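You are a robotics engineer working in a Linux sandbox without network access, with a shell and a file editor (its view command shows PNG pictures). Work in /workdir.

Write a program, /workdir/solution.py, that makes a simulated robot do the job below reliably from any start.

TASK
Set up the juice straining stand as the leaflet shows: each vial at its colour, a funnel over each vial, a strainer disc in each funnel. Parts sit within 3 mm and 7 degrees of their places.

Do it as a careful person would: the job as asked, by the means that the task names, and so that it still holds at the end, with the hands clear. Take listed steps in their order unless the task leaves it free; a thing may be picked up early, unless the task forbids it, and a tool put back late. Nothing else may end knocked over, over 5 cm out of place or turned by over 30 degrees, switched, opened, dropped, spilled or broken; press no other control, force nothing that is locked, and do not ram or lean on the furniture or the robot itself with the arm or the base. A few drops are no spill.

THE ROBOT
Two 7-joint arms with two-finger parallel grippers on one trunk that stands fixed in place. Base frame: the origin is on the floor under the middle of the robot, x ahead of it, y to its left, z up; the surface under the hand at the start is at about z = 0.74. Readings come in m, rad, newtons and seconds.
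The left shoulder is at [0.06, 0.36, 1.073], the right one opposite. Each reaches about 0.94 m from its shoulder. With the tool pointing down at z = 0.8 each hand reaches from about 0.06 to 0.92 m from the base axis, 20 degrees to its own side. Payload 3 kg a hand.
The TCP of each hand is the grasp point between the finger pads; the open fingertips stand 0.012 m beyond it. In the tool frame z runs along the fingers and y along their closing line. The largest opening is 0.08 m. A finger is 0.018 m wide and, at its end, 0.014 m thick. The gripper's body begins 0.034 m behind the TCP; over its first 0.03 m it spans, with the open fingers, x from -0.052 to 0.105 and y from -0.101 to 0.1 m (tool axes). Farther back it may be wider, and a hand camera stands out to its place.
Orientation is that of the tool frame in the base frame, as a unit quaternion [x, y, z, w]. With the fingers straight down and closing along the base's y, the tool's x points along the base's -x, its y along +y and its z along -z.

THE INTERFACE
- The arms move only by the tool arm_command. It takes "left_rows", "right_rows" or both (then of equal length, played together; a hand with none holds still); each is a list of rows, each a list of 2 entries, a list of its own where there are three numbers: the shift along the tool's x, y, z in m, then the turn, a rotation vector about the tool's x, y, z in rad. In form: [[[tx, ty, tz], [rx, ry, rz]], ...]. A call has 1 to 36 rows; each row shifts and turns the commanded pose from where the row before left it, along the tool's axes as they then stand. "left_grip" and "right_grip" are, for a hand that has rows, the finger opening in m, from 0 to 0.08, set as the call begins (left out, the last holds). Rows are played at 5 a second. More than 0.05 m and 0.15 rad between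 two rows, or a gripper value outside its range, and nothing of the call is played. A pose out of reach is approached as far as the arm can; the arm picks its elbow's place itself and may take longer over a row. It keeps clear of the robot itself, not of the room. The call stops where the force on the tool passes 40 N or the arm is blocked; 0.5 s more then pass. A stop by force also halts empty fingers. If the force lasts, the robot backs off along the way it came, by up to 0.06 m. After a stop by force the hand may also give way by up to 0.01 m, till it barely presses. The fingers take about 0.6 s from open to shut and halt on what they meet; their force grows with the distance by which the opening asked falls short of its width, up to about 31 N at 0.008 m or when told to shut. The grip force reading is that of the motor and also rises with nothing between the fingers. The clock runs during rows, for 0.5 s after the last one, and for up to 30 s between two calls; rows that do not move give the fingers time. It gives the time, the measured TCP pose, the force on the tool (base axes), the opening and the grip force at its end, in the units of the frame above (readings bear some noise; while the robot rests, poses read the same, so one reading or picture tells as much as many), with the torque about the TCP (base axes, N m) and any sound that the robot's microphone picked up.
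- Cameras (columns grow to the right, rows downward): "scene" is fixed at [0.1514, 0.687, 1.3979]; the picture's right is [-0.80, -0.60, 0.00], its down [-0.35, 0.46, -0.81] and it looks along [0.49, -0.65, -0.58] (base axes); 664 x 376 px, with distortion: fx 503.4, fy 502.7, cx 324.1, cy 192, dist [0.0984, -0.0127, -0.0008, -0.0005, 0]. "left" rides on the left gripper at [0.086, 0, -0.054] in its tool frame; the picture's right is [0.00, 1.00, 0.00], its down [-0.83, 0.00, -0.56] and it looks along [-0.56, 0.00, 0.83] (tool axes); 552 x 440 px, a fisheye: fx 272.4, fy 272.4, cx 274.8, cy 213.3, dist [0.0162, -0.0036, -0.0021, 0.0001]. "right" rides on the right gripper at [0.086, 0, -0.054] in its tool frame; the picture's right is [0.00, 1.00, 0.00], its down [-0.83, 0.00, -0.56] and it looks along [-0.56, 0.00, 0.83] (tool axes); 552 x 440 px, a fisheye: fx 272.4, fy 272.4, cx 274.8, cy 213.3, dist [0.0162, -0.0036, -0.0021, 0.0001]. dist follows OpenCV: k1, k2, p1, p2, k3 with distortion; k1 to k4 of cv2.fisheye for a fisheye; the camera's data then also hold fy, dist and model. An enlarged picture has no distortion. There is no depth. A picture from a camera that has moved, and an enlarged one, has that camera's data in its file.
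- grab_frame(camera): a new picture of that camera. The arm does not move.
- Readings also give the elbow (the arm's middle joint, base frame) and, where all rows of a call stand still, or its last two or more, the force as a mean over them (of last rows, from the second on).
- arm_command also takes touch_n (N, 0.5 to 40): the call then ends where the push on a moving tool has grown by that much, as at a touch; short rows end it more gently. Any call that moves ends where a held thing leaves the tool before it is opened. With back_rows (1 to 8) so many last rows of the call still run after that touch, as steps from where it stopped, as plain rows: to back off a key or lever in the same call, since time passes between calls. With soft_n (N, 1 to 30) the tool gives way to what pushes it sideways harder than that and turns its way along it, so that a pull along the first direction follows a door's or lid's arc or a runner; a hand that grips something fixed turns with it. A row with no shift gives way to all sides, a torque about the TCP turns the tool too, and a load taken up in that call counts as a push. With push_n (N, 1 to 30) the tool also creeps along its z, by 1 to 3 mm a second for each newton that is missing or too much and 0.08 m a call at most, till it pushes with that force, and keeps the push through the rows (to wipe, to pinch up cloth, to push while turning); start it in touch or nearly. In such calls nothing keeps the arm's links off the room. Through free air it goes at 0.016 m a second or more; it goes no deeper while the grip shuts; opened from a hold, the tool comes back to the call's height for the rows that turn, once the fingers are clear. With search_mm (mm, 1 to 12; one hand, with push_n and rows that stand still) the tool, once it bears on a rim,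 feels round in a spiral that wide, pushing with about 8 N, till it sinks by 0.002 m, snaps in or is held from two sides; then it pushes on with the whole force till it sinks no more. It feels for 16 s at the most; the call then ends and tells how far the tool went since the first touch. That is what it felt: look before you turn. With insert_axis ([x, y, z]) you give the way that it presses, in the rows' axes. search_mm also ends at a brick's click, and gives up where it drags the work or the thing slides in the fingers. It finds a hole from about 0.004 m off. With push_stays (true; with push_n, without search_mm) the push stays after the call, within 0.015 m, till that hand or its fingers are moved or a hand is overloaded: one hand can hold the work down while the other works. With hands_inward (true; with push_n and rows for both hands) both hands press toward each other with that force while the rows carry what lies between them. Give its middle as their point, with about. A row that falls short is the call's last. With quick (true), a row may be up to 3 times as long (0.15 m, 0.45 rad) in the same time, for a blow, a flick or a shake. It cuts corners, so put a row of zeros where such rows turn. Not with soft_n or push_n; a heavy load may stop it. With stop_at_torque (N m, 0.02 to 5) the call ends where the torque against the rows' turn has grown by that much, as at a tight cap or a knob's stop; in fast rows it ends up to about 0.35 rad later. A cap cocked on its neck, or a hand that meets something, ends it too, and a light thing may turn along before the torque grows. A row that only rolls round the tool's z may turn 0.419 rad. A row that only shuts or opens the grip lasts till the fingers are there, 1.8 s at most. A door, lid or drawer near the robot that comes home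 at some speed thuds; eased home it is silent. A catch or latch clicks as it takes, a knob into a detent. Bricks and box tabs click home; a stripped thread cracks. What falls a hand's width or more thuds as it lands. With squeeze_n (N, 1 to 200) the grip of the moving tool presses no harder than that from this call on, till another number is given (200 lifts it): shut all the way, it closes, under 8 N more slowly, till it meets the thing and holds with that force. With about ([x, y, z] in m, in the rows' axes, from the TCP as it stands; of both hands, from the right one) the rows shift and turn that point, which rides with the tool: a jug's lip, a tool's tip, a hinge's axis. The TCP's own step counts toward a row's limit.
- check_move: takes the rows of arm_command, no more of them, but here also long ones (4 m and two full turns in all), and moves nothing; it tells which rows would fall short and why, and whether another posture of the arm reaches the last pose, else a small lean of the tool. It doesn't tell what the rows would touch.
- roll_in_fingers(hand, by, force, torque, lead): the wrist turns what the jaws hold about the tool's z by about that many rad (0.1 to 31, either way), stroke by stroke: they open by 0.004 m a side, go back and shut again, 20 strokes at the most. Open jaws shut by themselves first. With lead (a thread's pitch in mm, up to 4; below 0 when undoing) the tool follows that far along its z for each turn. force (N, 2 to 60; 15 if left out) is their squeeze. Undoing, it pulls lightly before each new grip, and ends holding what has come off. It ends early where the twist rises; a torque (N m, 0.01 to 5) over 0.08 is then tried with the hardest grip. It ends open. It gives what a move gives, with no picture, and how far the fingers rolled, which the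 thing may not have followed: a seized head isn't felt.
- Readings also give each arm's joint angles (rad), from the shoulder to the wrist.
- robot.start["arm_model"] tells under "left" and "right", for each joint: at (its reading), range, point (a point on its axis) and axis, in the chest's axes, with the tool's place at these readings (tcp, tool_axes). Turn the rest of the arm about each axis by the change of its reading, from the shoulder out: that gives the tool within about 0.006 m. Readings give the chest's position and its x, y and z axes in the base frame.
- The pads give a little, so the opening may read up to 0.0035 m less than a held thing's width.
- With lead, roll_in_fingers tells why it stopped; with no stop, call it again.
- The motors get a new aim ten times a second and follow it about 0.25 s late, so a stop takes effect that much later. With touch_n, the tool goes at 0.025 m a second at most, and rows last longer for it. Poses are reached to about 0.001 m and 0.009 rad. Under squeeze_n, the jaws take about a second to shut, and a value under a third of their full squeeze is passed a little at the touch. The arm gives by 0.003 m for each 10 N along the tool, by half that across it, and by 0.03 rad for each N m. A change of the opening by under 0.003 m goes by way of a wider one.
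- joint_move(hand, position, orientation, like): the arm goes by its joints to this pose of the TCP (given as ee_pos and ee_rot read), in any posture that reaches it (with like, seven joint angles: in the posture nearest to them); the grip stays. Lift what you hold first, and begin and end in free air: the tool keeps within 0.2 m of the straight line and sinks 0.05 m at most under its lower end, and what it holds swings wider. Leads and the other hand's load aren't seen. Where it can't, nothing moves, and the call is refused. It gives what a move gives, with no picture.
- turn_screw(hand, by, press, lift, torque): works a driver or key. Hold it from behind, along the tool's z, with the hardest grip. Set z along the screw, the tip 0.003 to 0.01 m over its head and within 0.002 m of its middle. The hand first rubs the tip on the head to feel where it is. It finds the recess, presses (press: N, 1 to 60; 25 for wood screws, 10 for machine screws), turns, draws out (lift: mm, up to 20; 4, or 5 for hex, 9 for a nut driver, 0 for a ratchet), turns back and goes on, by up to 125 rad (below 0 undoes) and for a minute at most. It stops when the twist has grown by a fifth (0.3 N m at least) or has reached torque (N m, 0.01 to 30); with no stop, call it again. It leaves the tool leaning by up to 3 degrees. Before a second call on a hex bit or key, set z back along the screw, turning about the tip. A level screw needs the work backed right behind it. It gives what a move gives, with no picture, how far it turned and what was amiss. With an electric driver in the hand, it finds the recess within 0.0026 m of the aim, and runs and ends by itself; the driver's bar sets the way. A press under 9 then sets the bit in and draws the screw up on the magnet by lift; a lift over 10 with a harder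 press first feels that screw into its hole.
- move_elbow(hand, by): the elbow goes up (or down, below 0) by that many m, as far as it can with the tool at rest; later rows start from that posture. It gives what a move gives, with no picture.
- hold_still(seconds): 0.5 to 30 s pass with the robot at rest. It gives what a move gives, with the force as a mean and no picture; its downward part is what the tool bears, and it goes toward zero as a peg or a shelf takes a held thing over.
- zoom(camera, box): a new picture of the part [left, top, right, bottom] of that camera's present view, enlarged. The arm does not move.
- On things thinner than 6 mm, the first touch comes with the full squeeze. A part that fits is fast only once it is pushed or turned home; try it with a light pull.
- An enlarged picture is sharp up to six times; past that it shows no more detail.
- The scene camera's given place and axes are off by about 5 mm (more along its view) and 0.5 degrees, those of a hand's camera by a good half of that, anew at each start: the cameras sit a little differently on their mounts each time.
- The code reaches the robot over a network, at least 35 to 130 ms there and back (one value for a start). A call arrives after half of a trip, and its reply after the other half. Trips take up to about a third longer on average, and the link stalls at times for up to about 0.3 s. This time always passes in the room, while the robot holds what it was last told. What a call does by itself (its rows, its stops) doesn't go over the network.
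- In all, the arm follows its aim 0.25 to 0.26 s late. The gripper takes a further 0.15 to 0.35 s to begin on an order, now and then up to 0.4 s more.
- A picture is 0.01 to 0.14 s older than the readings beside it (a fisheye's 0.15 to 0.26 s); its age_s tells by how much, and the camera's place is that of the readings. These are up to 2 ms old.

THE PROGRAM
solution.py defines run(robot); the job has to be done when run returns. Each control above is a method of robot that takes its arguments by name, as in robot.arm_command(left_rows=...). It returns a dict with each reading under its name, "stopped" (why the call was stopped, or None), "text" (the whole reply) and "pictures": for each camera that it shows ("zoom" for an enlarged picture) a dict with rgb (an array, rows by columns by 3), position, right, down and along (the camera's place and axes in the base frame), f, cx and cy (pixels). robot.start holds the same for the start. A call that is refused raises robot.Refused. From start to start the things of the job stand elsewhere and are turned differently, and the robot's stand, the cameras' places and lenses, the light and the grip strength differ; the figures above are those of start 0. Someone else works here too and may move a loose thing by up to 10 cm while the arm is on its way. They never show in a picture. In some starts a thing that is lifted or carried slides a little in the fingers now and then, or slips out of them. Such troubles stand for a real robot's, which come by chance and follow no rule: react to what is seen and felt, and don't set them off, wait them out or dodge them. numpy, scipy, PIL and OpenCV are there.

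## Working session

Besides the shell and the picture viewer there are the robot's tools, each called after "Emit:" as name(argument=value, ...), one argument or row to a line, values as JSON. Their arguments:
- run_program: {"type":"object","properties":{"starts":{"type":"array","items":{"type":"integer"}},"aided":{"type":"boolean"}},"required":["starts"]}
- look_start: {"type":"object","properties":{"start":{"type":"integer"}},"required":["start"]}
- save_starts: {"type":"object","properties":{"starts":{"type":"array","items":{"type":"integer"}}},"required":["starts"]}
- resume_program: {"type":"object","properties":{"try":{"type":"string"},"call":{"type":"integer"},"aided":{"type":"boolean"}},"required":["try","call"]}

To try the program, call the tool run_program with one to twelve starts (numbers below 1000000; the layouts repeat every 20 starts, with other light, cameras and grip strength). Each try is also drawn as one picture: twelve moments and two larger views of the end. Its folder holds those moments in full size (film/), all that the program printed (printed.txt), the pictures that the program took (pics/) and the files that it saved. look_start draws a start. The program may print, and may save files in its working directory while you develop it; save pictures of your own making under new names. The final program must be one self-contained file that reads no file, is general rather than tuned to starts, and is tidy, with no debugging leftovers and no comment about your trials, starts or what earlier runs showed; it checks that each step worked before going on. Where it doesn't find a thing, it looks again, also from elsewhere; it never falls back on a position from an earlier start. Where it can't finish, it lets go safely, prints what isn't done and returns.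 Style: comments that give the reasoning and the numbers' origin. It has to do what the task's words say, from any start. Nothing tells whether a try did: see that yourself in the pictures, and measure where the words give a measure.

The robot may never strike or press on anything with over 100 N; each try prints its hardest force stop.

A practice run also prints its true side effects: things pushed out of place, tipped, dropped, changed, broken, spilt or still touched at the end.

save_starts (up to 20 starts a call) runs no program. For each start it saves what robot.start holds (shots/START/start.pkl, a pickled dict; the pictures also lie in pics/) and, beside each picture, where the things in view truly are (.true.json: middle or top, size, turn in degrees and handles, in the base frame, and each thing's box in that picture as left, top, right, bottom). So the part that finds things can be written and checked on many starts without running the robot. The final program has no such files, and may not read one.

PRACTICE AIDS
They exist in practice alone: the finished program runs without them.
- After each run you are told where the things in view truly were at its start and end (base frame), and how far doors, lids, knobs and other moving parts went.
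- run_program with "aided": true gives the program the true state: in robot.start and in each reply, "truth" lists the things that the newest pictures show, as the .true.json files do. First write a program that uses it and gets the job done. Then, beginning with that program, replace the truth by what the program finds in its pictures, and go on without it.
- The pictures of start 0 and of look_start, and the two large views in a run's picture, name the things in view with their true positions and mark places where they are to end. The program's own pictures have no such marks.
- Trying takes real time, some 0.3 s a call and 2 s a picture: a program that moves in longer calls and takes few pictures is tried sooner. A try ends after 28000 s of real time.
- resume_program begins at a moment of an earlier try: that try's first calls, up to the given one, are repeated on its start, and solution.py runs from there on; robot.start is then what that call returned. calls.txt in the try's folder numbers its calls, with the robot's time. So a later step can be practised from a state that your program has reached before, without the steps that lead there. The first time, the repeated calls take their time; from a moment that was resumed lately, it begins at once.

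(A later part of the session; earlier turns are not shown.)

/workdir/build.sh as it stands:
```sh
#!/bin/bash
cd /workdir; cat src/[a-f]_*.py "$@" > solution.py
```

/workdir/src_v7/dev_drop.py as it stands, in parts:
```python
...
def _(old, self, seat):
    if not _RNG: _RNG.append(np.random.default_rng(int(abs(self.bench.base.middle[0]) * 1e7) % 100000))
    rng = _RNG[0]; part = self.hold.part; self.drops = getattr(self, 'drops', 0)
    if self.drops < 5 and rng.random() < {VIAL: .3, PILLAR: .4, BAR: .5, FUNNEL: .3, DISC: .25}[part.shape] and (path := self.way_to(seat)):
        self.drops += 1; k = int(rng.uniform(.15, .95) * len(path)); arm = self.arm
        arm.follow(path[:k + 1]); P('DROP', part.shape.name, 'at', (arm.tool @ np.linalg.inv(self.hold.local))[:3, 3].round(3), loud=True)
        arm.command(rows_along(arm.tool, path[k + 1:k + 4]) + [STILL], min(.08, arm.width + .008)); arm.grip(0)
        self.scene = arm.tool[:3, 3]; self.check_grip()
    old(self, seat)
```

```bash
cd /workdir && cat src/d_bench.py
```

```text
# ---------------------------------------------------------------------------------------------
# What is where

STEPS = (VIAL, PILLAR, BAR, FUNNEL, DISC)  # the leaflet's order
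NEEDED = {BAR: 1, VIAL: 5, DISC: 5, FUNNEL: 5, PILLAR: 2}  # searched for in this order
# An outline on its own thing matches by 0.5 to 0.9, on another thing mostly by under 0.4.
SURE = 0.58  # enough without a closer look
FOUND = 0.44
THERE = 0.36  # enough where the thing is expected, and in a single view
# Over the table the hand cannot tilt far enough to stand a fallen disc upright. Let go at this
# lean (degrees) it tips onto its foot, since its centre of mass is over the foot up to 47 degrees.
TIPPING = 35


class Seat:
    """A place for a part: its frame, in that of the thing that bears it.

    depth: how far above this place the part first meets what bears it, if it is off centre.
    """

    def __init__(self, shape, bearer, position, depth, hue=None, rotation=np.eye(3)):
        self.shape, self.bearer, self.depth, self.hue = shape, bearer, depth, hue
        self.local = pose(rotation, position)
        self.cost = 0.0  # of a spare seat: that of the move onward

    @property
    def at(self):
        return self.bearer.at @ self.local

    def outcome(self, at):
        """The pose in which a part comes to rest that is let go at this one."""
        if self.shape is not DISC or at[2, 2] < 0.7:
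            return at
        cloud, rotation = apply(at, self.shape.cloud), turn(turn_between(at[:3, 2], UP))
        pivot = cloud[cloud[:, 2].argmin()]
        return pose(rotation, pivot - rotation @ pivot) @ at

    def holds(self, part):
        """Within 3 mm and 5 degrees. A part in a hole cannot be that far off; one on its rim is."""
        return (part.axis @ self.at[:3, 2] > np.cos(np.radians(5))
                and distance(part.at, self.at) < 0.003)

    def straighten(self, part):
        """The pose in this seat that is the least turn from the part's present one."""
        if self.shape is BAR:
            return min(spins(BAR, self.at), key=lambda at: angle_between(at, part.at))
        return pose(turn(turn_between(part.axis, self.at[:3, 2])) @ part.at[:3, :3], self.at[:3, 3])


def is_fallen_disc(part):
    return part.shape is DISC and bool(part.lean > np.radians(60))


def find_base(views, low, high):
    """The base, if the views show it within this box."""
    search = Search(views, [])
    guesses = search.plates(BASE, TABLE + BASE.thickness, low, high, np.arange(-44, 45, 2))
    return next((base for base, score in search.best(guesses, STANDING) if score > 0.42), None)


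class Bench:
    """The things on the table as last seen."""

    def __init__(self):
        self.base = self.rack = self.leaflet = None
        self.origin = None  # where the base first stood, which tells where the table is
        self.parts = []
        self.label_hues = []
        self.at_first = None  # a Search of the first views, in which all parts are accounted for

    @property
    def things(self):
        return [thing for thing in (self.base, self.rack, self.leaflet) if thing] + self.parts

    @property
    def area(self):
        """The box of table top round the base in which loose parts can stand."""
        return self.origin[:2] + (-0.2, -0.58), self.origin[:2] + (0.38, 0.6)

    @property
    def wall(self):
        """The y of the wall to the right. It stands some 0.05 m beyond the end of the table."""
        return self.area[0][1] - 0.055

    def without(self, thing):
        return [other for other in self.things if other is not thing]

    def of(self, shape):
        return [part for part in self.parts if part.shape is shape]

    def lacking(self):
        return [shape for shape, count in NEEDED.items() if len(self.of(shape)) < count]

    def complete(self):
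        return bool(self.rack and self.leaflet and not self.lacking())

    def seats(self, shape):
        """The leaflet's places for this shape, left to right, as far as their bearers stand."""
        if shape is VIAL:
            return [Seat(VIAL, self.base, (0, y, -HOLE_DEPTH), HOLE_DEPTH, hue)
                    for y, hue in zip(VIAL_HOLES, self.label_hues)]
        if shape is PILLAR:
            return [Seat(PILLAR, self.base, (0, y, -HOLE_DEPTH), HOLE_DEPTH) for y in PILLAR_HOLES]
        if shape is BAR:
            top = SHOULDER - HOLE_DEPTH + BAR.thickness
            return [Seat(BAR, self.base, (0, 0, top), PILLAR.height - SHOULDER)]
        if shape is FUNNEL:
            seats = [Seat(FUNNEL, bar, (0, y, -CUP), CUP)
                     for bar in self.placed(BAR) for y in VIAL_HOLES]
        else:
            seats = [Seat(DISC, funnel, CUP_FLOOR * UP, FUNNEL.height - CUP_FLOOR)
                     for funnel in self.placed(FUNNEL)]
        return sorted(seats, key=lambda seat: -seat.at[1, 3])

    def rack_seats(self):
        return [Seat(FUNNEL, self.rack, hole - CUP * UP, CUP) for hole in RACK_HOLES if self.rack]

    def spare_seats(self, part, lying=False):
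        """Free places where the part can wait, clear of the stand; near and roomy ones first."""
        shape = part.shape
        if shape is FUNNEL and not lying:  # on the table it would stand on its thin stem
            return self.free(self.rack_seats())
        # From 0.125 m beside the holes, the hand's body (0.102 m) clears what stands in them.
        if shape is BAR:
            spots = product((-0.155, -0.14, -0.127, 0.127, 0.14), np.arange(-0.2, 0.21, 0.01), [0])
        else:
            spots = [(x, y, 0) for x in (-0.14, -0.07, 0, 0.07, 0.14)
                     for y in np.arange(-0.48, 0.5, 0.03) if abs(x) > 0.1 or abs(y) > 0.27]
        spots = np.array(list(spots))
        leans = shape.leans if lying else [TIPPING] * is_fallen_disc(part)
        rotations = [turn(heading * np.pi / 6 * UP) @ turn([0, np.radians(lean), 0])
                     for heading in range(12) for lean in leans] or [np.eye(3)]
        seats = [Seat(shape, self.base, position, 0, rotation=rotation)
                 for rotation in rotations
                 for position in spots - (rotation @ shape.middle) * [1, 1, 0]
                 - (BASE.thickness + (shape.cloud @ rotation[2]).min()) * UP]
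        points = np.array([apply(seat.at, shape.cloud if shape is BAR else shape.corners)
                           for seat in seats])
        gaps = np.min([other.distance(points).min(1) for other in self.without(part)], 0)
        ample = 0.1 if leans else 0.05  # a slanted hand needs more room
        costs = [distance(seat.at, part.at) for seat in seats] - 4 * np.minimum(gaps, ample)
        varied, apart = [], 0.11 if leans else 0.045
        for seat in (seats[i] for i in np.argsort(costs) if gaps[i] > 0.008):
            if all(distance(seat.local, other.local) + 0.13 * angle_between(seat.local, other.local)
                   > apart for other in varied):
                varied.append(seat)
                if len(varied) == (48 if leans else 16):
                    break
        return varied

    def as_built_up_to(self, part, others=()):
        """A copy as it will be at the part's step, with only those others that are then left."""
        bench, earlier = copy(self), STEPS[:STEPS.index(part.shape)]
        bench.parts = [part] + [other for other in others if other.shape not in earlier]
        for shape in earlier:
            for seat in bench.seats(shape):
                bench.parts.append(Thing(shape, seat.at))
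                bench.parts[-1].bearer = seat.bearer
        return bench

    def tasks(self, parts):
        """Pairs of one of these parts and a free place of the leaflet for it.

        Funnels and discs go in from left to right, so the right hand has room beside each.
        """
        return [(part, seat) for part in parts if not is_fallen_disc(part)
                for seat in self.free(self.seats(part.shape))[
                    :1 if part.shape in (FUNNEL, DISC) else None] if self.suits(part, seat)]

    def label_for(self, hue):
        return max(self.label_hues, key=lambda label: np.cos(label - hue))

    def suits(self, part, seat):
        """A vial belongs at the label that is nearest to it in hue; other parts are all alike."""
        return seat.hue is None or seat.hue == self.label_for(part.hue)

    def placed(self, shape):
        return [part for part in self.of(shape) if part.bearer]

    def loose(self, shape):
        return [part for part in self.of(shape) if not part.bearer]

    def free(self, seats):
        return [seat for seat in seats
                if all(distance(part.at, seat.at) > 0.012 for part in self.of(seat.shape))]

    def take_in(self, part):
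        """Records the part, and whether it is in a place of the leaflet that is right for it."""
        self.parts.append(part)
        part.bearer = next((seat.bearer for seat in self.seats(part.shape)
                            if seat.holds(part) and self.suits(part, seat)), None)

    def off_centre(self, part):
        """How far a part in the stand is beside its hole in the base, as a vector."""
        x, y, _ = into(self.base.at, part.middle)
        return self.base.at[:3, :2] @ (x, min(y - np.r_[VIAL_HOLES, PILLAR_HOLES], key=abs))

    def shift(self, thing, at):
        """Records a new pose for the thing; what it bears goes with it."""
        change = at @ np.linalg.inv(thing.at)
        thing.at = at
        for part in self.parts:
            if part.bearer is thing:
                self.shift(part, change @ part.at)

    def forget(self, part):
        for other in [other for other in self.parts if other.bearer is part]:
            self.forget(other)
        if part in self.parts:
            self.parts.remove(part)

    def refit(self, thing, views, held=(), least=THERE):
        """Measures the thing anew. Returns whether it is there; None if the views cannot tell."""
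        others = self.without(thing) + list(held)
        views, tried = best_views(thing, views, others), []
        rolls = isinstance(thing.shape, Round) and np.sin(thing.lean) > 0.7
        for aside in (0, 0.007, -0.007) if rolls else (0,):  # as far as the opened fingers let it
            trial = Thing(thing.shape, shifted(thing.at, aside * np.cross(thing.axis, UP)))
            fit(trial, SETTLED if thing.lean < 0.05 else RESTING, views, others)
            tried.append((*match(trial, views, others), trial))
        score, share, trial = max(tried, key=lambda entry: entry[0])
        if share < 0.15:
            return None
        if score > least:
            self.shift(thing, trial.at)
            return True
        return False if share > 0.4 else None

    def review(self, views, reach):
        """Checks the parts within reach of a camera. Forgets and returns those that are gone.

        A part in its place was measured better then, before others hid it, so it keeps its pose.
        """
        gone = []
        for part in self.parts:
            near = [view for view in views if np.linalg.norm(part.middle - view.eye) < reach
                    and view.visible_outline(part, self.things)[2] > 0.6]
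            before = part.at
            if near and self.refit(part, near) is False:
                gone.append(part)
            if part.bearer:
                self.shift(part, before)
        for part in gone:
            self.forget(part)
        return gone

    def read_labels(self, views):
        chosen = best_views(self.base, views)
        patch = plane_grid((LABEL_X - 0.006, -0.015), (LABEL_X + 0.007, 0.016), 0, 0.003)
        self.label_hues = [
            np.angle(tint(apply(self.base.at, patch.reshape(-1, 3) + (0, y, 0)), chosen, []))
            for y in VIAL_HOLES]

    def plausible(self, part, views):
        """Rules out a guess that is clutter seen from the first, or a vial of no lacking colour."""
        if self.at_first and self.at_first.rate(
                part, best_views(part, self.at_first.views, self.at_first.known)) > 0.3:
            return False
        if part.shape is not VIAL:
            return True
        colour = tint_of(part, views, self.things)
        hues = [hue for hue in self.label_hues
                if all(self.label_for(vial.hue) != hue for vial in self.of(VIAL))]
        # The palest vial has a saturation of 0.17, and each is within 15 degrees of its label.
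        return (abs(colour) > 0.1 and self.label_for(np.angle(colour)) in hues
                and np.cos(self.label_for(np.angle(colour)) - np.angle(colour)) > 0.8)

    def admit(self, part, views):
        """Takes in a part that has been found, if one is lacking and it is no known part."""
        if part.shape in self.lacking() and self.plausible(part, views) and all(
                np.linalg.norm(part.middle - other.middle) > 0.018 for other in self.parts):
            if part.shape is VIAL:
                part.hue = np.angle(tint_of(part, views, self.things))
            tell_ends(part, views, self.things)
            self.take_in(part)

    def find_fixtures(self, views):
        """Searches for the base, the rack and the leaflet, unless they are where they were."""
        low, high = self.area
        if self.refit(self.base, views) is False and (base := find_base(views, low, high)):
            self.shift(self.base, base.at)
        if not self.rack:  # it is screwed to the table
            search = Search(views, [self.base])
            guesses = search.plates(RACK, TABLE + RACK_TOP, low, high, np.arange(-40, 41, 4))
            self.rack = next((rack for rack, score in search.best(guesses, STANDING)
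                              if score > 0.32), None)  # funnels may hide all its holes
        if not self.leaflet or self.refit(self.leaflet, views) is False:
            search, middle = Search(views, [self.base]), self.base.middle[:2]
            guesses = search.leaflets(middle + (0.05, -0.3), middle + (0.36, 0.3))
            self.leaflet = next((leaflet for leaflet, score in search.best(guesses, STANDING)
                                 if score > FOUND), self.leaflet)

    def find_upright(self, views):
        """Takes in the lacking parts that plainly stand in a seat or on the table."""
        for shape in self.lacking():
            seats = self.seats(shape) + (self.rack_seats() if shape is FUNNEL else [])
            for seat in self.free(seats):
                part = Thing(shape, seat.at)
                if self.refit(part, views, least=FOUND):
                    self.admit(part, views)
            if shape in self.lacking():
                search = Search(views, self.things)
                guesses = self.guesses(search, shape, 4 * NEEDED[shape] + 4, True, leans=(0,))
                for part, score in search.best(guesses, STANDING, NEEDED[shape]):
                    if score > SURE:
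                        self.admit(part, views)

    def guesses(self, search, shape, count, on_table, box=None, leans=None):
        """Guesses for a part on the table, or else on or against a thing."""
        low, high = box or self.area
        # A funnel may also lie upside down, or at any lean with its stem under something.
        leans = on_table and (leans or (0, *shape.leans, *(30, 45, 74, 180) * (shape is FUNNEL)))
        if shape is BAR:
            return [guess for rise in ([0] if leans else np.arange(0.012, 0.11, 0.012))
                    for guess in search.plates(BAR, TABLE + BAR.thickness + rise, low, high,
                                               np.arange(-90, 90, 2))]
        layers = TABLE + Search.CUBE * np.arange(0.5, 1 if leans else 6)
        centres = np.vstack([plane_grid(low, high, z, Search.CUBE).reshape(-1, 3) for z in layers])
        if self.leaflet:
            _, along, out = into(self.leaflet.at, centres).T
            centres = centres[(out > 0) | (np.abs(along) > 0.2)]  # nothing gets behind it
        if leans:
            return search.rounds(shape, search.busy(centres)[:250], count, leans)
        gaps = np.min([thing.distance(centres) for thing in self.without(self.leaflet)], 0)
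        return search.rounds(shape, search.busy(centres[gaps < 0.04])[:100], count)

    def suspects(self, views, on_table):
        """Where the lacking parts might be, with how well they match there."""
        search = Search(views, self.things)
        guesses = ([guess for guess in self.guesses(search, shape, 30, on_table)
                    if self.plausible(guess, views)] for shape in self.lacking())
        return [suspect for some in guesses for suspect in search.best(some, LOOSE, 4)]

    def identify(self, guess, views):
        """The lacking part that best explains close views of the guess's spot, and its match."""
        search, found = Search(views, self.things), [(guess, 0.0)]
        box = guess.middle[:2] - 0.03, guess.middle[:2] + 0.035
        for shape in self.lacking():
            guesses = (self.guesses(search, shape, 10, True, box)
                       + self.guesses(search, shape, 10, False, box))
            found += search.best(guesses + [copy(guess)] * (guess.shape is shape), LOOSE)
        return max(found, key=lambda pair: pair[1])
```

```bash
cd /workdir && cat src/a_shapes.py
```

```text
"""Sets up the juice straining stand in the leaflet's order: vials, pillars, bar, funnels, discs.

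The hand cameras find every thing by fitting its known outline to the edges in their pictures.
Each part is then looked at from close by, picked up, measured again in the fingers, lowered
into its seat by touch and checked there. Lengths are in m, angles in rad unless said otherwise.
"""
from copy import copy
from functools import lru_cache
from itertools import islice, product

import cv2
import numpy as np
from scipy.linalg import block_diag
from scipy.ndimage import gaussian_filter
from scipy.spatial.transform import Rotation

UP = np.array([0.0, 0.0, 1.0])
DOWNWARD = np.diag([-1.0, 1.0, -1.0])  # the tool with its fingers straight down
TABLE = 0.74


def turn(vector):
    return Rotation.from_rotvec(vector).as_matrix()


def turn_between(a, b):
    """The rotation vector of the shortest turn that takes direction a to direction b."""
    cross = np.cross(a, b)
    sine = np.linalg.norm(cross)
    if sine < 1e-9:
        return np.zeros(3) if a @ b > 0 else np.pi * unit(np.cross(a, [0.6, 0.8, 0.0]))
    return cross / sine * np.arctan2(sine, a @ b)


def unit(v):
    return v / np.maximum(np.linalg.norm(v, axis=-1, keepdims=True), 1e-12)


def pose(rotation=np.eye(3), position=(0, 0, 0)):
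    matrix = np.eye(4)
    matrix[:3, :3], matrix[:3, 3] = rotation, position
    return matrix


def shifted(matrix, offset):
    return pose(matrix[:3, :3], matrix[:3, 3] + offset)


def at_height(matrix, z):
    return pose(matrix[:3, :3], (*matrix[:2, 3], z))


def apply(matrix, points):
    return points @ matrix[:3, :3].T + matrix[:3, 3]


def into(matrix, points):
    return (points - matrix[:3, 3]) @ matrix[:3, :3]


def distance(a, b):
    return np.linalg.norm(a[:3, 3] - b[:3, 3])


def angle_between(a, b):
    return np.arccos(np.clip((np.sum(a[:3, :3] * b[:3, :3]) - 1) / 2, -1, 1))


def tool_turn(yaw, tilt):
    """Tool orientation, from degrees. A positive tilt lifts the camera's side of the hand."""
    return turn(np.radians(yaw) * UP) @ DOWNWARD @ turn([0, np.radians(tilt), 0])


# ---------------------------------------------------------------------------------------------
# Shapes. An outline is an array of rows [point, tangent].

def circle(centre, radius, step):
    count = max(8, round(2 * np.pi * radius / step))
    angle = (np.arange(count) + 0.5) * 2 * np.pi / count
    cos, sin, zero = np.cos(angle), np.sin(angle), np.zeros(count)
    return np.hstack([np.c_[cos, sin, zero] * radius + centre, np.c_[-sin, cos, zero]])


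def line(a, b, step):
    a, b = np.array(a, float), np.array(b, float)
    count = max(1, round(np.linalg.norm(b - a) / step))
    share = (np.arange(count)[:, None] + 0.5) / count
    return np.hstack([a + share * (b - a), np.tile(unit(b - a), (count, 1))])


def rectangle(low, high, z, step):
    corners = [(low[0], low[1], z), (high[0], low[1], z), (high[0], high[1], z),
               (low[0], high[1], z)]
    return np.vstack([line(corners[i - 1], corners[i], step) for i in range(4)])


class Solid:
    """A union of boxes (low corner, high corner) and of cylinders (radius, from, to) about z."""

    def __init__(self, boxes=(), cylinders=()):
        self.boxes = [(np.array(low, float), np.array(high, float)) for low, high in boxes]
        self.cylinders = list(cylinders)
        boxes = [*boxes, *(((-r, -r, low), (r, r, high)) for r, low, high in cylinders)]
        self.corners = np.array([corner for box in boxes for corner in product(*zip(*box))])
        low, high = np.transpose(boxes, (1, 2, 0))[..., None]
        self.centres, self.halves = (low + high) / 2, (high - low) / 2
        self.ball = (self.corners.min(0) + self.corners.max(0)) / 2  # a sphere round it all
        self.ball_radius = np.linalg.norm(self.corners - self.ball, axis=1).max()
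        self.extent = self.corners.max(0) - self.ball

    def distance(self, points):
        """Signed distance of points in the solid's own frame."""
        flat = points.reshape(-1, 3).T
        x, y, z = (np.abs(flat[i] - self.centres[i]) - self.halves[i] for i in range(3))
        if self.cylinders:
            first = len(self.boxes)
            x[first:], y[first:] = np.hypot(flat[0], flat[1]) - self.halves[0, first:], -np.inf
        outside = np.sqrt(np.maximum(x, 0) ** 2 + np.maximum(y, 0) ** 2 + np.maximum(z, 0) ** 2)
        inside = np.minimum(np.maximum(np.maximum(x, y), z), 0)
        return (outside + inside).min(0).reshape(points.shape[:-1])

    def hides(self, points, eye, grow):
        """Which points the solid, grown by so much, hides from the eye (all in its own frame)."""
        hidden = np.zeros(len(points), bool)
        aside = np.linalg.norm(np.cross(unit(eye - points), self.ball - eye), axis=1)
        near = aside < self.ball_radius + 2 * abs(grow)
        if near.any():
            hidden[near] = self.blocks(points[near], eye - points[near], grow)
        return hidden

    def blocks(self, points, ray, grow):
        ray = np.where(np.abs(ray) < 1e-9, 1e-9, ray)
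        hidden = np.zeros(len(points), bool)
        for low, high in self.boxes:
            a, b = (low - grow - points) / ray, (high + grow - points) / ray
            enter, leave = np.minimum(a, b).max(1), np.maximum(a, b).min(1)
            hidden |= np.maximum(enter, 0) < np.minimum(leave, 1)
        if self.cylinders:
            square = (ray[:, :2] ** 2).sum(1)
            nearest = -(points[:, :2] * ray[:, :2]).sum(1) / square
            miss = ((points[:, :2] + nearest[:, None] * ray[:, :2]) ** 2).sum(1)
        for radius, bottom, top in self.cylinders:
            half = np.sqrt(np.maximum((radius + grow) ** 2 - miss, 0) / square)
            a = (bottom - grow - points[:, 2]) / ray[:, 2]
            b = (top + grow - points[:, 2]) / ray[:, 2]
            enter = np.maximum(np.minimum(a, b), nearest - half)
            leave = np.minimum(np.maximum(a, b), nearest + half)
            hidden |= np.maximum(enter, 0) < np.minimum(leave, 1)
        return hidden

    def surface(self, step):
        """Points all over the surface, no further apart than step."""
        def span(a, b):
            return np.linspace(a, b, int(np.ceil((b - a) / step)) + 1)

        points = []
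        for low, high in self.boxes:
            grid = np.stack(np.meshgrid(*map(span, low, high)), -1).reshape(-1, 3)
            points.append(grid[(np.isclose(grid, low) | np.isclose(grid, high)).any(1)])
        for radius, bottom, top in self.cylinders:
            points += [circle(z * UP, radius, step)[:, :3] for z in span(bottom, top)]
        return np.vstack(points)


class Round(Solid):
    """A turned part. Its frame stands at its foot, with z along its axis.

    grips: heights for the middle of the pads, best first. leans: degrees from upright in which
    it lies by itself. bore: inner radius of an open top.
    """

    def __init__(self, name, cylinders, grips, leans, bore=0.0):
        super().__init__(cylinders=cylinders)
        self.name, self.leans, self.height = name, leans, cylinders[-1][2]
        self.grips = [(height * UP, 2 * radius) for height in grips
                      for radius, bottom, top in cylinders if bottom < height <= top]
        self.middle = self.height / 2 * UP
        self.cloud = self.surface(0.005)
        self.rings = [circle(z * UP, r, 0.0025) for r, low, high in cylinders for z in (low, high)]
        if bore:
            self.rings.append(circle(self.height * UP, bore, 0.004))
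        # 40 rows of the outline as seen from 0.3 m off, every 5 degrees from the axis.
        outlines = [self.outline(self.middle + turn([0, angle, 0]) @ (0.3 * UP))
                    for angle in np.radians(np.arange(0, 181, 5))]
        self.sketches = np.array([rows[np.arange(40) * len(rows) // 40] for rows in outlines])

    def outline(self, eye):
        rows = list(self.rings)
        reach, bearing = np.hypot(eye[0], eye[1]), np.arctan2(eye[1], eye[0])
        for radius, bottom, top in self.cylinders:
            if reach > 1.5 * radius:  # the flanks are where the lines of sight graze
                for side in (-1, 1):
                    angle = bearing + side * np.arccos(radius / reach)
                    x, y = radius * np.cos(angle), radius * np.sin(angle)
                    rows.append(line((x, y, bottom), (x, y, top), 0.0025))
        rows = np.vstack(rows)
        return rows[~self.hides(rows[:, :3], eye, -0.0003)]

    def sketch(self, middles, axes, eye):
        """The points and tangents of rough outlines, for many poses at once."""
        sight = unit(eye - middles)
        cosine = (sight * axes).sum(1, keepdims=True)
        across = unit(sight - cosine * axes)
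        frames = np.stack([across, np.cross(axes, across), axes], 1)
        rows = self.sketches[np.rint(np.degrees(np.arccos(cosine[:, 0])) / 5).astype(int)]
        return middles[:, None] + (rows[..., :3] - self.middle) @ frames, rows[..., 3:] @ frames


class Plate(Solid):
    """A flat thing. Its frame lies in its top face, with y along its length."""

    def __init__(self, name, low, high, thickness, marks, depth=None):
        super().__init__(boxes=[((*low, -(depth or thickness)), (*high, 0))])
        self.name, self.thickness, self.leans = name, thickness, ()
        # Held across its width near the middle, with the fingertips just above its underside.
        self.grips = [(np.array([0, y, 0.0105 - thickness]), high[0] - low[0])
                      for y in (0, 0.015, -0.015, 0.03, -0.03)]
        self.middle = np.zeros(3)
        self.cloud = self.surface(0.008)
        self.face = np.vstack([rectangle(low, high, 0, 0.008)] + marks)
        self.rows = np.vstack([self.face, rectangle(low, high, -thickness, 0.016)])

    def outline(self, eye):
        return self.rows[~self.hides(self.rows[:, :3], eye, -0.0003)]


# All sizes were measured in enlarged pictures of the things, to about 0.2 mm.
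VIAL = Round('vial', [(0.014, 0, 0.062)], (0.050, 0.056, 0.060, 0.036, 0.021, 0.006), (90,),
             bore=0.012)
PILLAR = Round('pillar', [(0.011, 0, 0.076), (0.0044, 0.076, 0.092)],
               (0.065, 0.071, 0.052, 0.037, 0.022, 0.007), (90,))
FUNNEL = Round('funnel', [(0.0038, 0, 0.012), (0.0098, 0.0173, 0.028), (0.021, 0.028, 0.056)],
               (0.045, 0.050, 0.038, 0.032), (58, 90), bore=0.0185)
DISC = Round('disc', [(0.017, 0, 0.003), (0.0034, 0.003, 0.029), (0.0064, 0.031, 0.045)],
             (0.039, 0.042, 0.032, 0.001), (104,))

VIAL_HOLES = 0.056 * np.arange(2, -3, -1)  # along the base and the bar, from the robot's left
PILLAR_HOLES = (0.158, -0.158)
HOLE_DEPTH = 0.013  # of all holes in the base
SHOULDER = 0.076  # the height on a pillar at which the bar rests
CUP = 0.028  # the height on a funnel at which it rests on the bar
CUP_FLOOR = 0.0318  # the height in a funnel at which a disc rests
LABEL_X = -0.0305  # the coloured labels are 17 x 36 mm and lie in front of their holes

BASE = Plate('base', (-0.044, -0.18), (0.036, 0.18), 0.021,
             [circle((0, y, 0), 0.0146, 0.004) for y in VIAL_HOLES]
             + [circle((0, y, 0), 0.0114, 0.004) for y in PILLAR_HOLES]
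             + [rectangle((LABEL_X - 0.0085, y - 0.018), (LABEL_X + 0.0085, y + 0.018), 0, 0.008)
                for y in VIAL_HOLES])
LETTERS = Solid([((LABEL_X - 0.005, y - 0.004, 0), (LABEL_X + 0.005, y + 0.004, 0))
                 for y in VIAL_HOLES])
BAR = Plate('bar', (-0.022, -0.174), (0.022, 0.174), 0.012,
            [circle((0, y, 0), 0.0107, 0.003) for y in VIAL_HOLES]
            + [circle((0, y, 0), 0.0048, 0.003) for y in PILLAR_HOLES])
RACK_HOLES = [(0, -0.056, 0), (0, 0, 0), (0, 0.056, 0), (0.06, -0.028, 0), (0.06, 0.028, 0)]
RACK_TOP = 0.038
RACK = Plate('rack', (-0.029, -0.086), (0.089, 0.086), 0.008,
             [circle(hole, 0.0115, 0.005) for hole in RACK_HOLES], depth=RACK_TOP)
# The leaflet is an A3 board with a printed grid. Its x runs up the board from the lower edge.
LEAFLET = Plate('leaflet', (0, -0.213), (0.305, 0.213), 0.004,
                [line((0.01, y, 0), (0.276, y, 0), 0.016) for y in (-0.102, 0, 0.102)]
                + [line((0.143, -0.2, 0), (0.143, 0.2, 0), 0.016)])
LEAFLET_LEAN = turn([0, -np.radians(60), 0])


def spins(shape, at):
    """The poses in which the shape looks the same as at this one."""
    step = 15 if isinstance(shape, Round) else 180
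    return [at @ pose(turn(angle * UP)) for angle in np.radians(np.arange(0, 360, step))]


@lru_cache(maxsize=64)
def hand_solid(opening, whole=True):
    """The gripper in the tool frame: the data sheet's extents, filled in from side views.

    If not whole, it is only what the hand's own camera can have in its picture.
    """
    boxes = [((-0.025, -0.102, -0.100), (0.025, 0.102, -0.034))]  # body
    if whole:
        boxes += [((-0.054, -0.018, -0.080), (-0.025, 0.018, -0.038)),  # box on the body
                  ((0.070, -0.020, -0.083), (0.108, 0.020, -0.038)),  # camera
                  ((0.025, -0.009, -0.098), (0.075, 0.009, -0.060)),  # camera stalk
                  ((-0.060, -0.110, -0.160), (0.060, 0.110, -0.100))]  # flange, handle and cable
    for inner, outer, top, tip, half in ((0, 0.0145, -0.0065, 0.012, 0.009),  # pad
                                         (0.009, 0.021, -0.015, -0.0065, 0.010),
                                         (0.012, 0.027, -0.034, -0.015, 0.0105)):
        near, far = opening / 2 + inner, opening / 2 + outer
        boxes += [((-half, near, top), (half, far, tip)), ((-half, -far, top), (half, -near, tip))]
    return Solid(boxes)


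PAD_MIDDLE = 0.003  # beyond the TCP


class Thing:
    """A shape at a pose. A vial also has a hue, and a part in its place a thing that bears it."""

    def __init__(self, shape, at=None):
        self.shape, self.at = shape, at
        self.hue = self.bearer = None
        self.vetted = False  # whether it is known to stay within reach as the stand grows

    def put(self, rotation, middle):
        self.at = pose(rotation, middle - rotation @ self.shape.middle)
        return self

    @property
    def axis(self):
        return self.at[:3, 2]

    @property
    def middle(self):
        return apply(self.at, self.shape.middle)

    @property
    def cloud(self):
        return apply(self.at, self.shape.cloud)

    @property
    def lean(self):
        return np.arccos(np.clip(self.axis[2], -1, 1))

    def distance(self, points):
        return self.shape.distance(into(self.at, points))

    def can_rest(self, others, slack):
        """Whether it touches the table or one of the others, and is mostly outside them."""
        cloud = self.cloud
        height = cloud[:, 2].min() - TABLE
        gaps = np.min([np.ones(len(cloud))] + [other.distance(cloud) for other in others], 0)
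        return height > -slack and min(height, gaps.min()) < slack and np.mean(gaps < -slack) < 0.25

    def settle(self):
        """A part found within 4 mm of the table rests on it; if nearly upright, then upright."""
        if self.cloud[:, 2].min() < TABLE + 0.004:
            if self.lean < np.radians(2 if self.shape is BAR else 5):
                self.put(turn(turn_between(self.axis, UP)) @ self.at[:3, :3], self.middle)
            self.at = shifted(self.at, (TABLE - self.cloud[:, 2].min()) * UP)

    def hides(self, points, eye, grow):
        return self.shape.hides(into(self.at, points), into(self.at, eye), grow)

    def outline(self, eye):
        rows = self.shape.outline(into(self.at, eye))
        return apply(self.at, rows[:, :3]), rows[:, 3:] @ self.at[:3, :3].T
```

```bash
cd /workdir && sed -e 's/{VIAL: .3, PILLAR: .4, BAR: .5, FUNNEL: .3, DISC: .25}/{VIAL: 0, PILLAR: 0, BAR: 0, FUNNEL: 0, DISC: .7}/; s/self.drops < 5/self.drops < 3 and seat.depth/; s/uniform(.15, .95)/uniform(.1, .7)/' src/dev_drop.py > src/dev_drop_disc.py && cat src/dev_drop_disc.py && ./build.sh src/dev_on.py src/dev_drop_disc.py && python -c "import solution" && ls runs | tail -12 && df -h /workdir | tail -1
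```

```text
# practice only: opens the fingers during a carry, to exercise the recovery
_RNG = []
@_wrap(Job, 'carry')
def _(old, self, seat):
    if not _RNG: _RNG.append(np.random.default_rng(int(abs(self.bench.base.middle[0]) * 1e7) % 100000))
    rng = _RNG[0]; part = self.hold.part; self.drops = getattr(self, 'drops', 0)
    if self.drops < 3 and seat.depth and rng.random() < {VIAL: 0, PILLAR: 0, BAR: 0, FUNNEL: 0, DISC: .7}[part.shape] and (path := self.way_to(seat)):
        self.drops += 1; k = int(rng.uniform(.1, .7) * len(path)); arm = self.arm
        arm.follow(path[:k + 1]); P('DROP', part.shape.name, 'at', (arm.tool @ np.linalg.inv(self.hold.local))[:3, 3].round(3), loud=True)
        arm.command(rows_along(arm.tool, path[k + 1:k + 4]) + [STILL], min(.08, arm.width + .008)); arm.grip(0)
        self.scene = arm.tool[:3, 3]; self.check_grip()
    old(self, seat)
019_start150
019_start157
020_start140
020_start143
020_start144
020_start146
020_start147
020_start148
020_start151
020_start152
020_start153
020_start170
/dev/vda        252G  3.9G   78G   5% /
```

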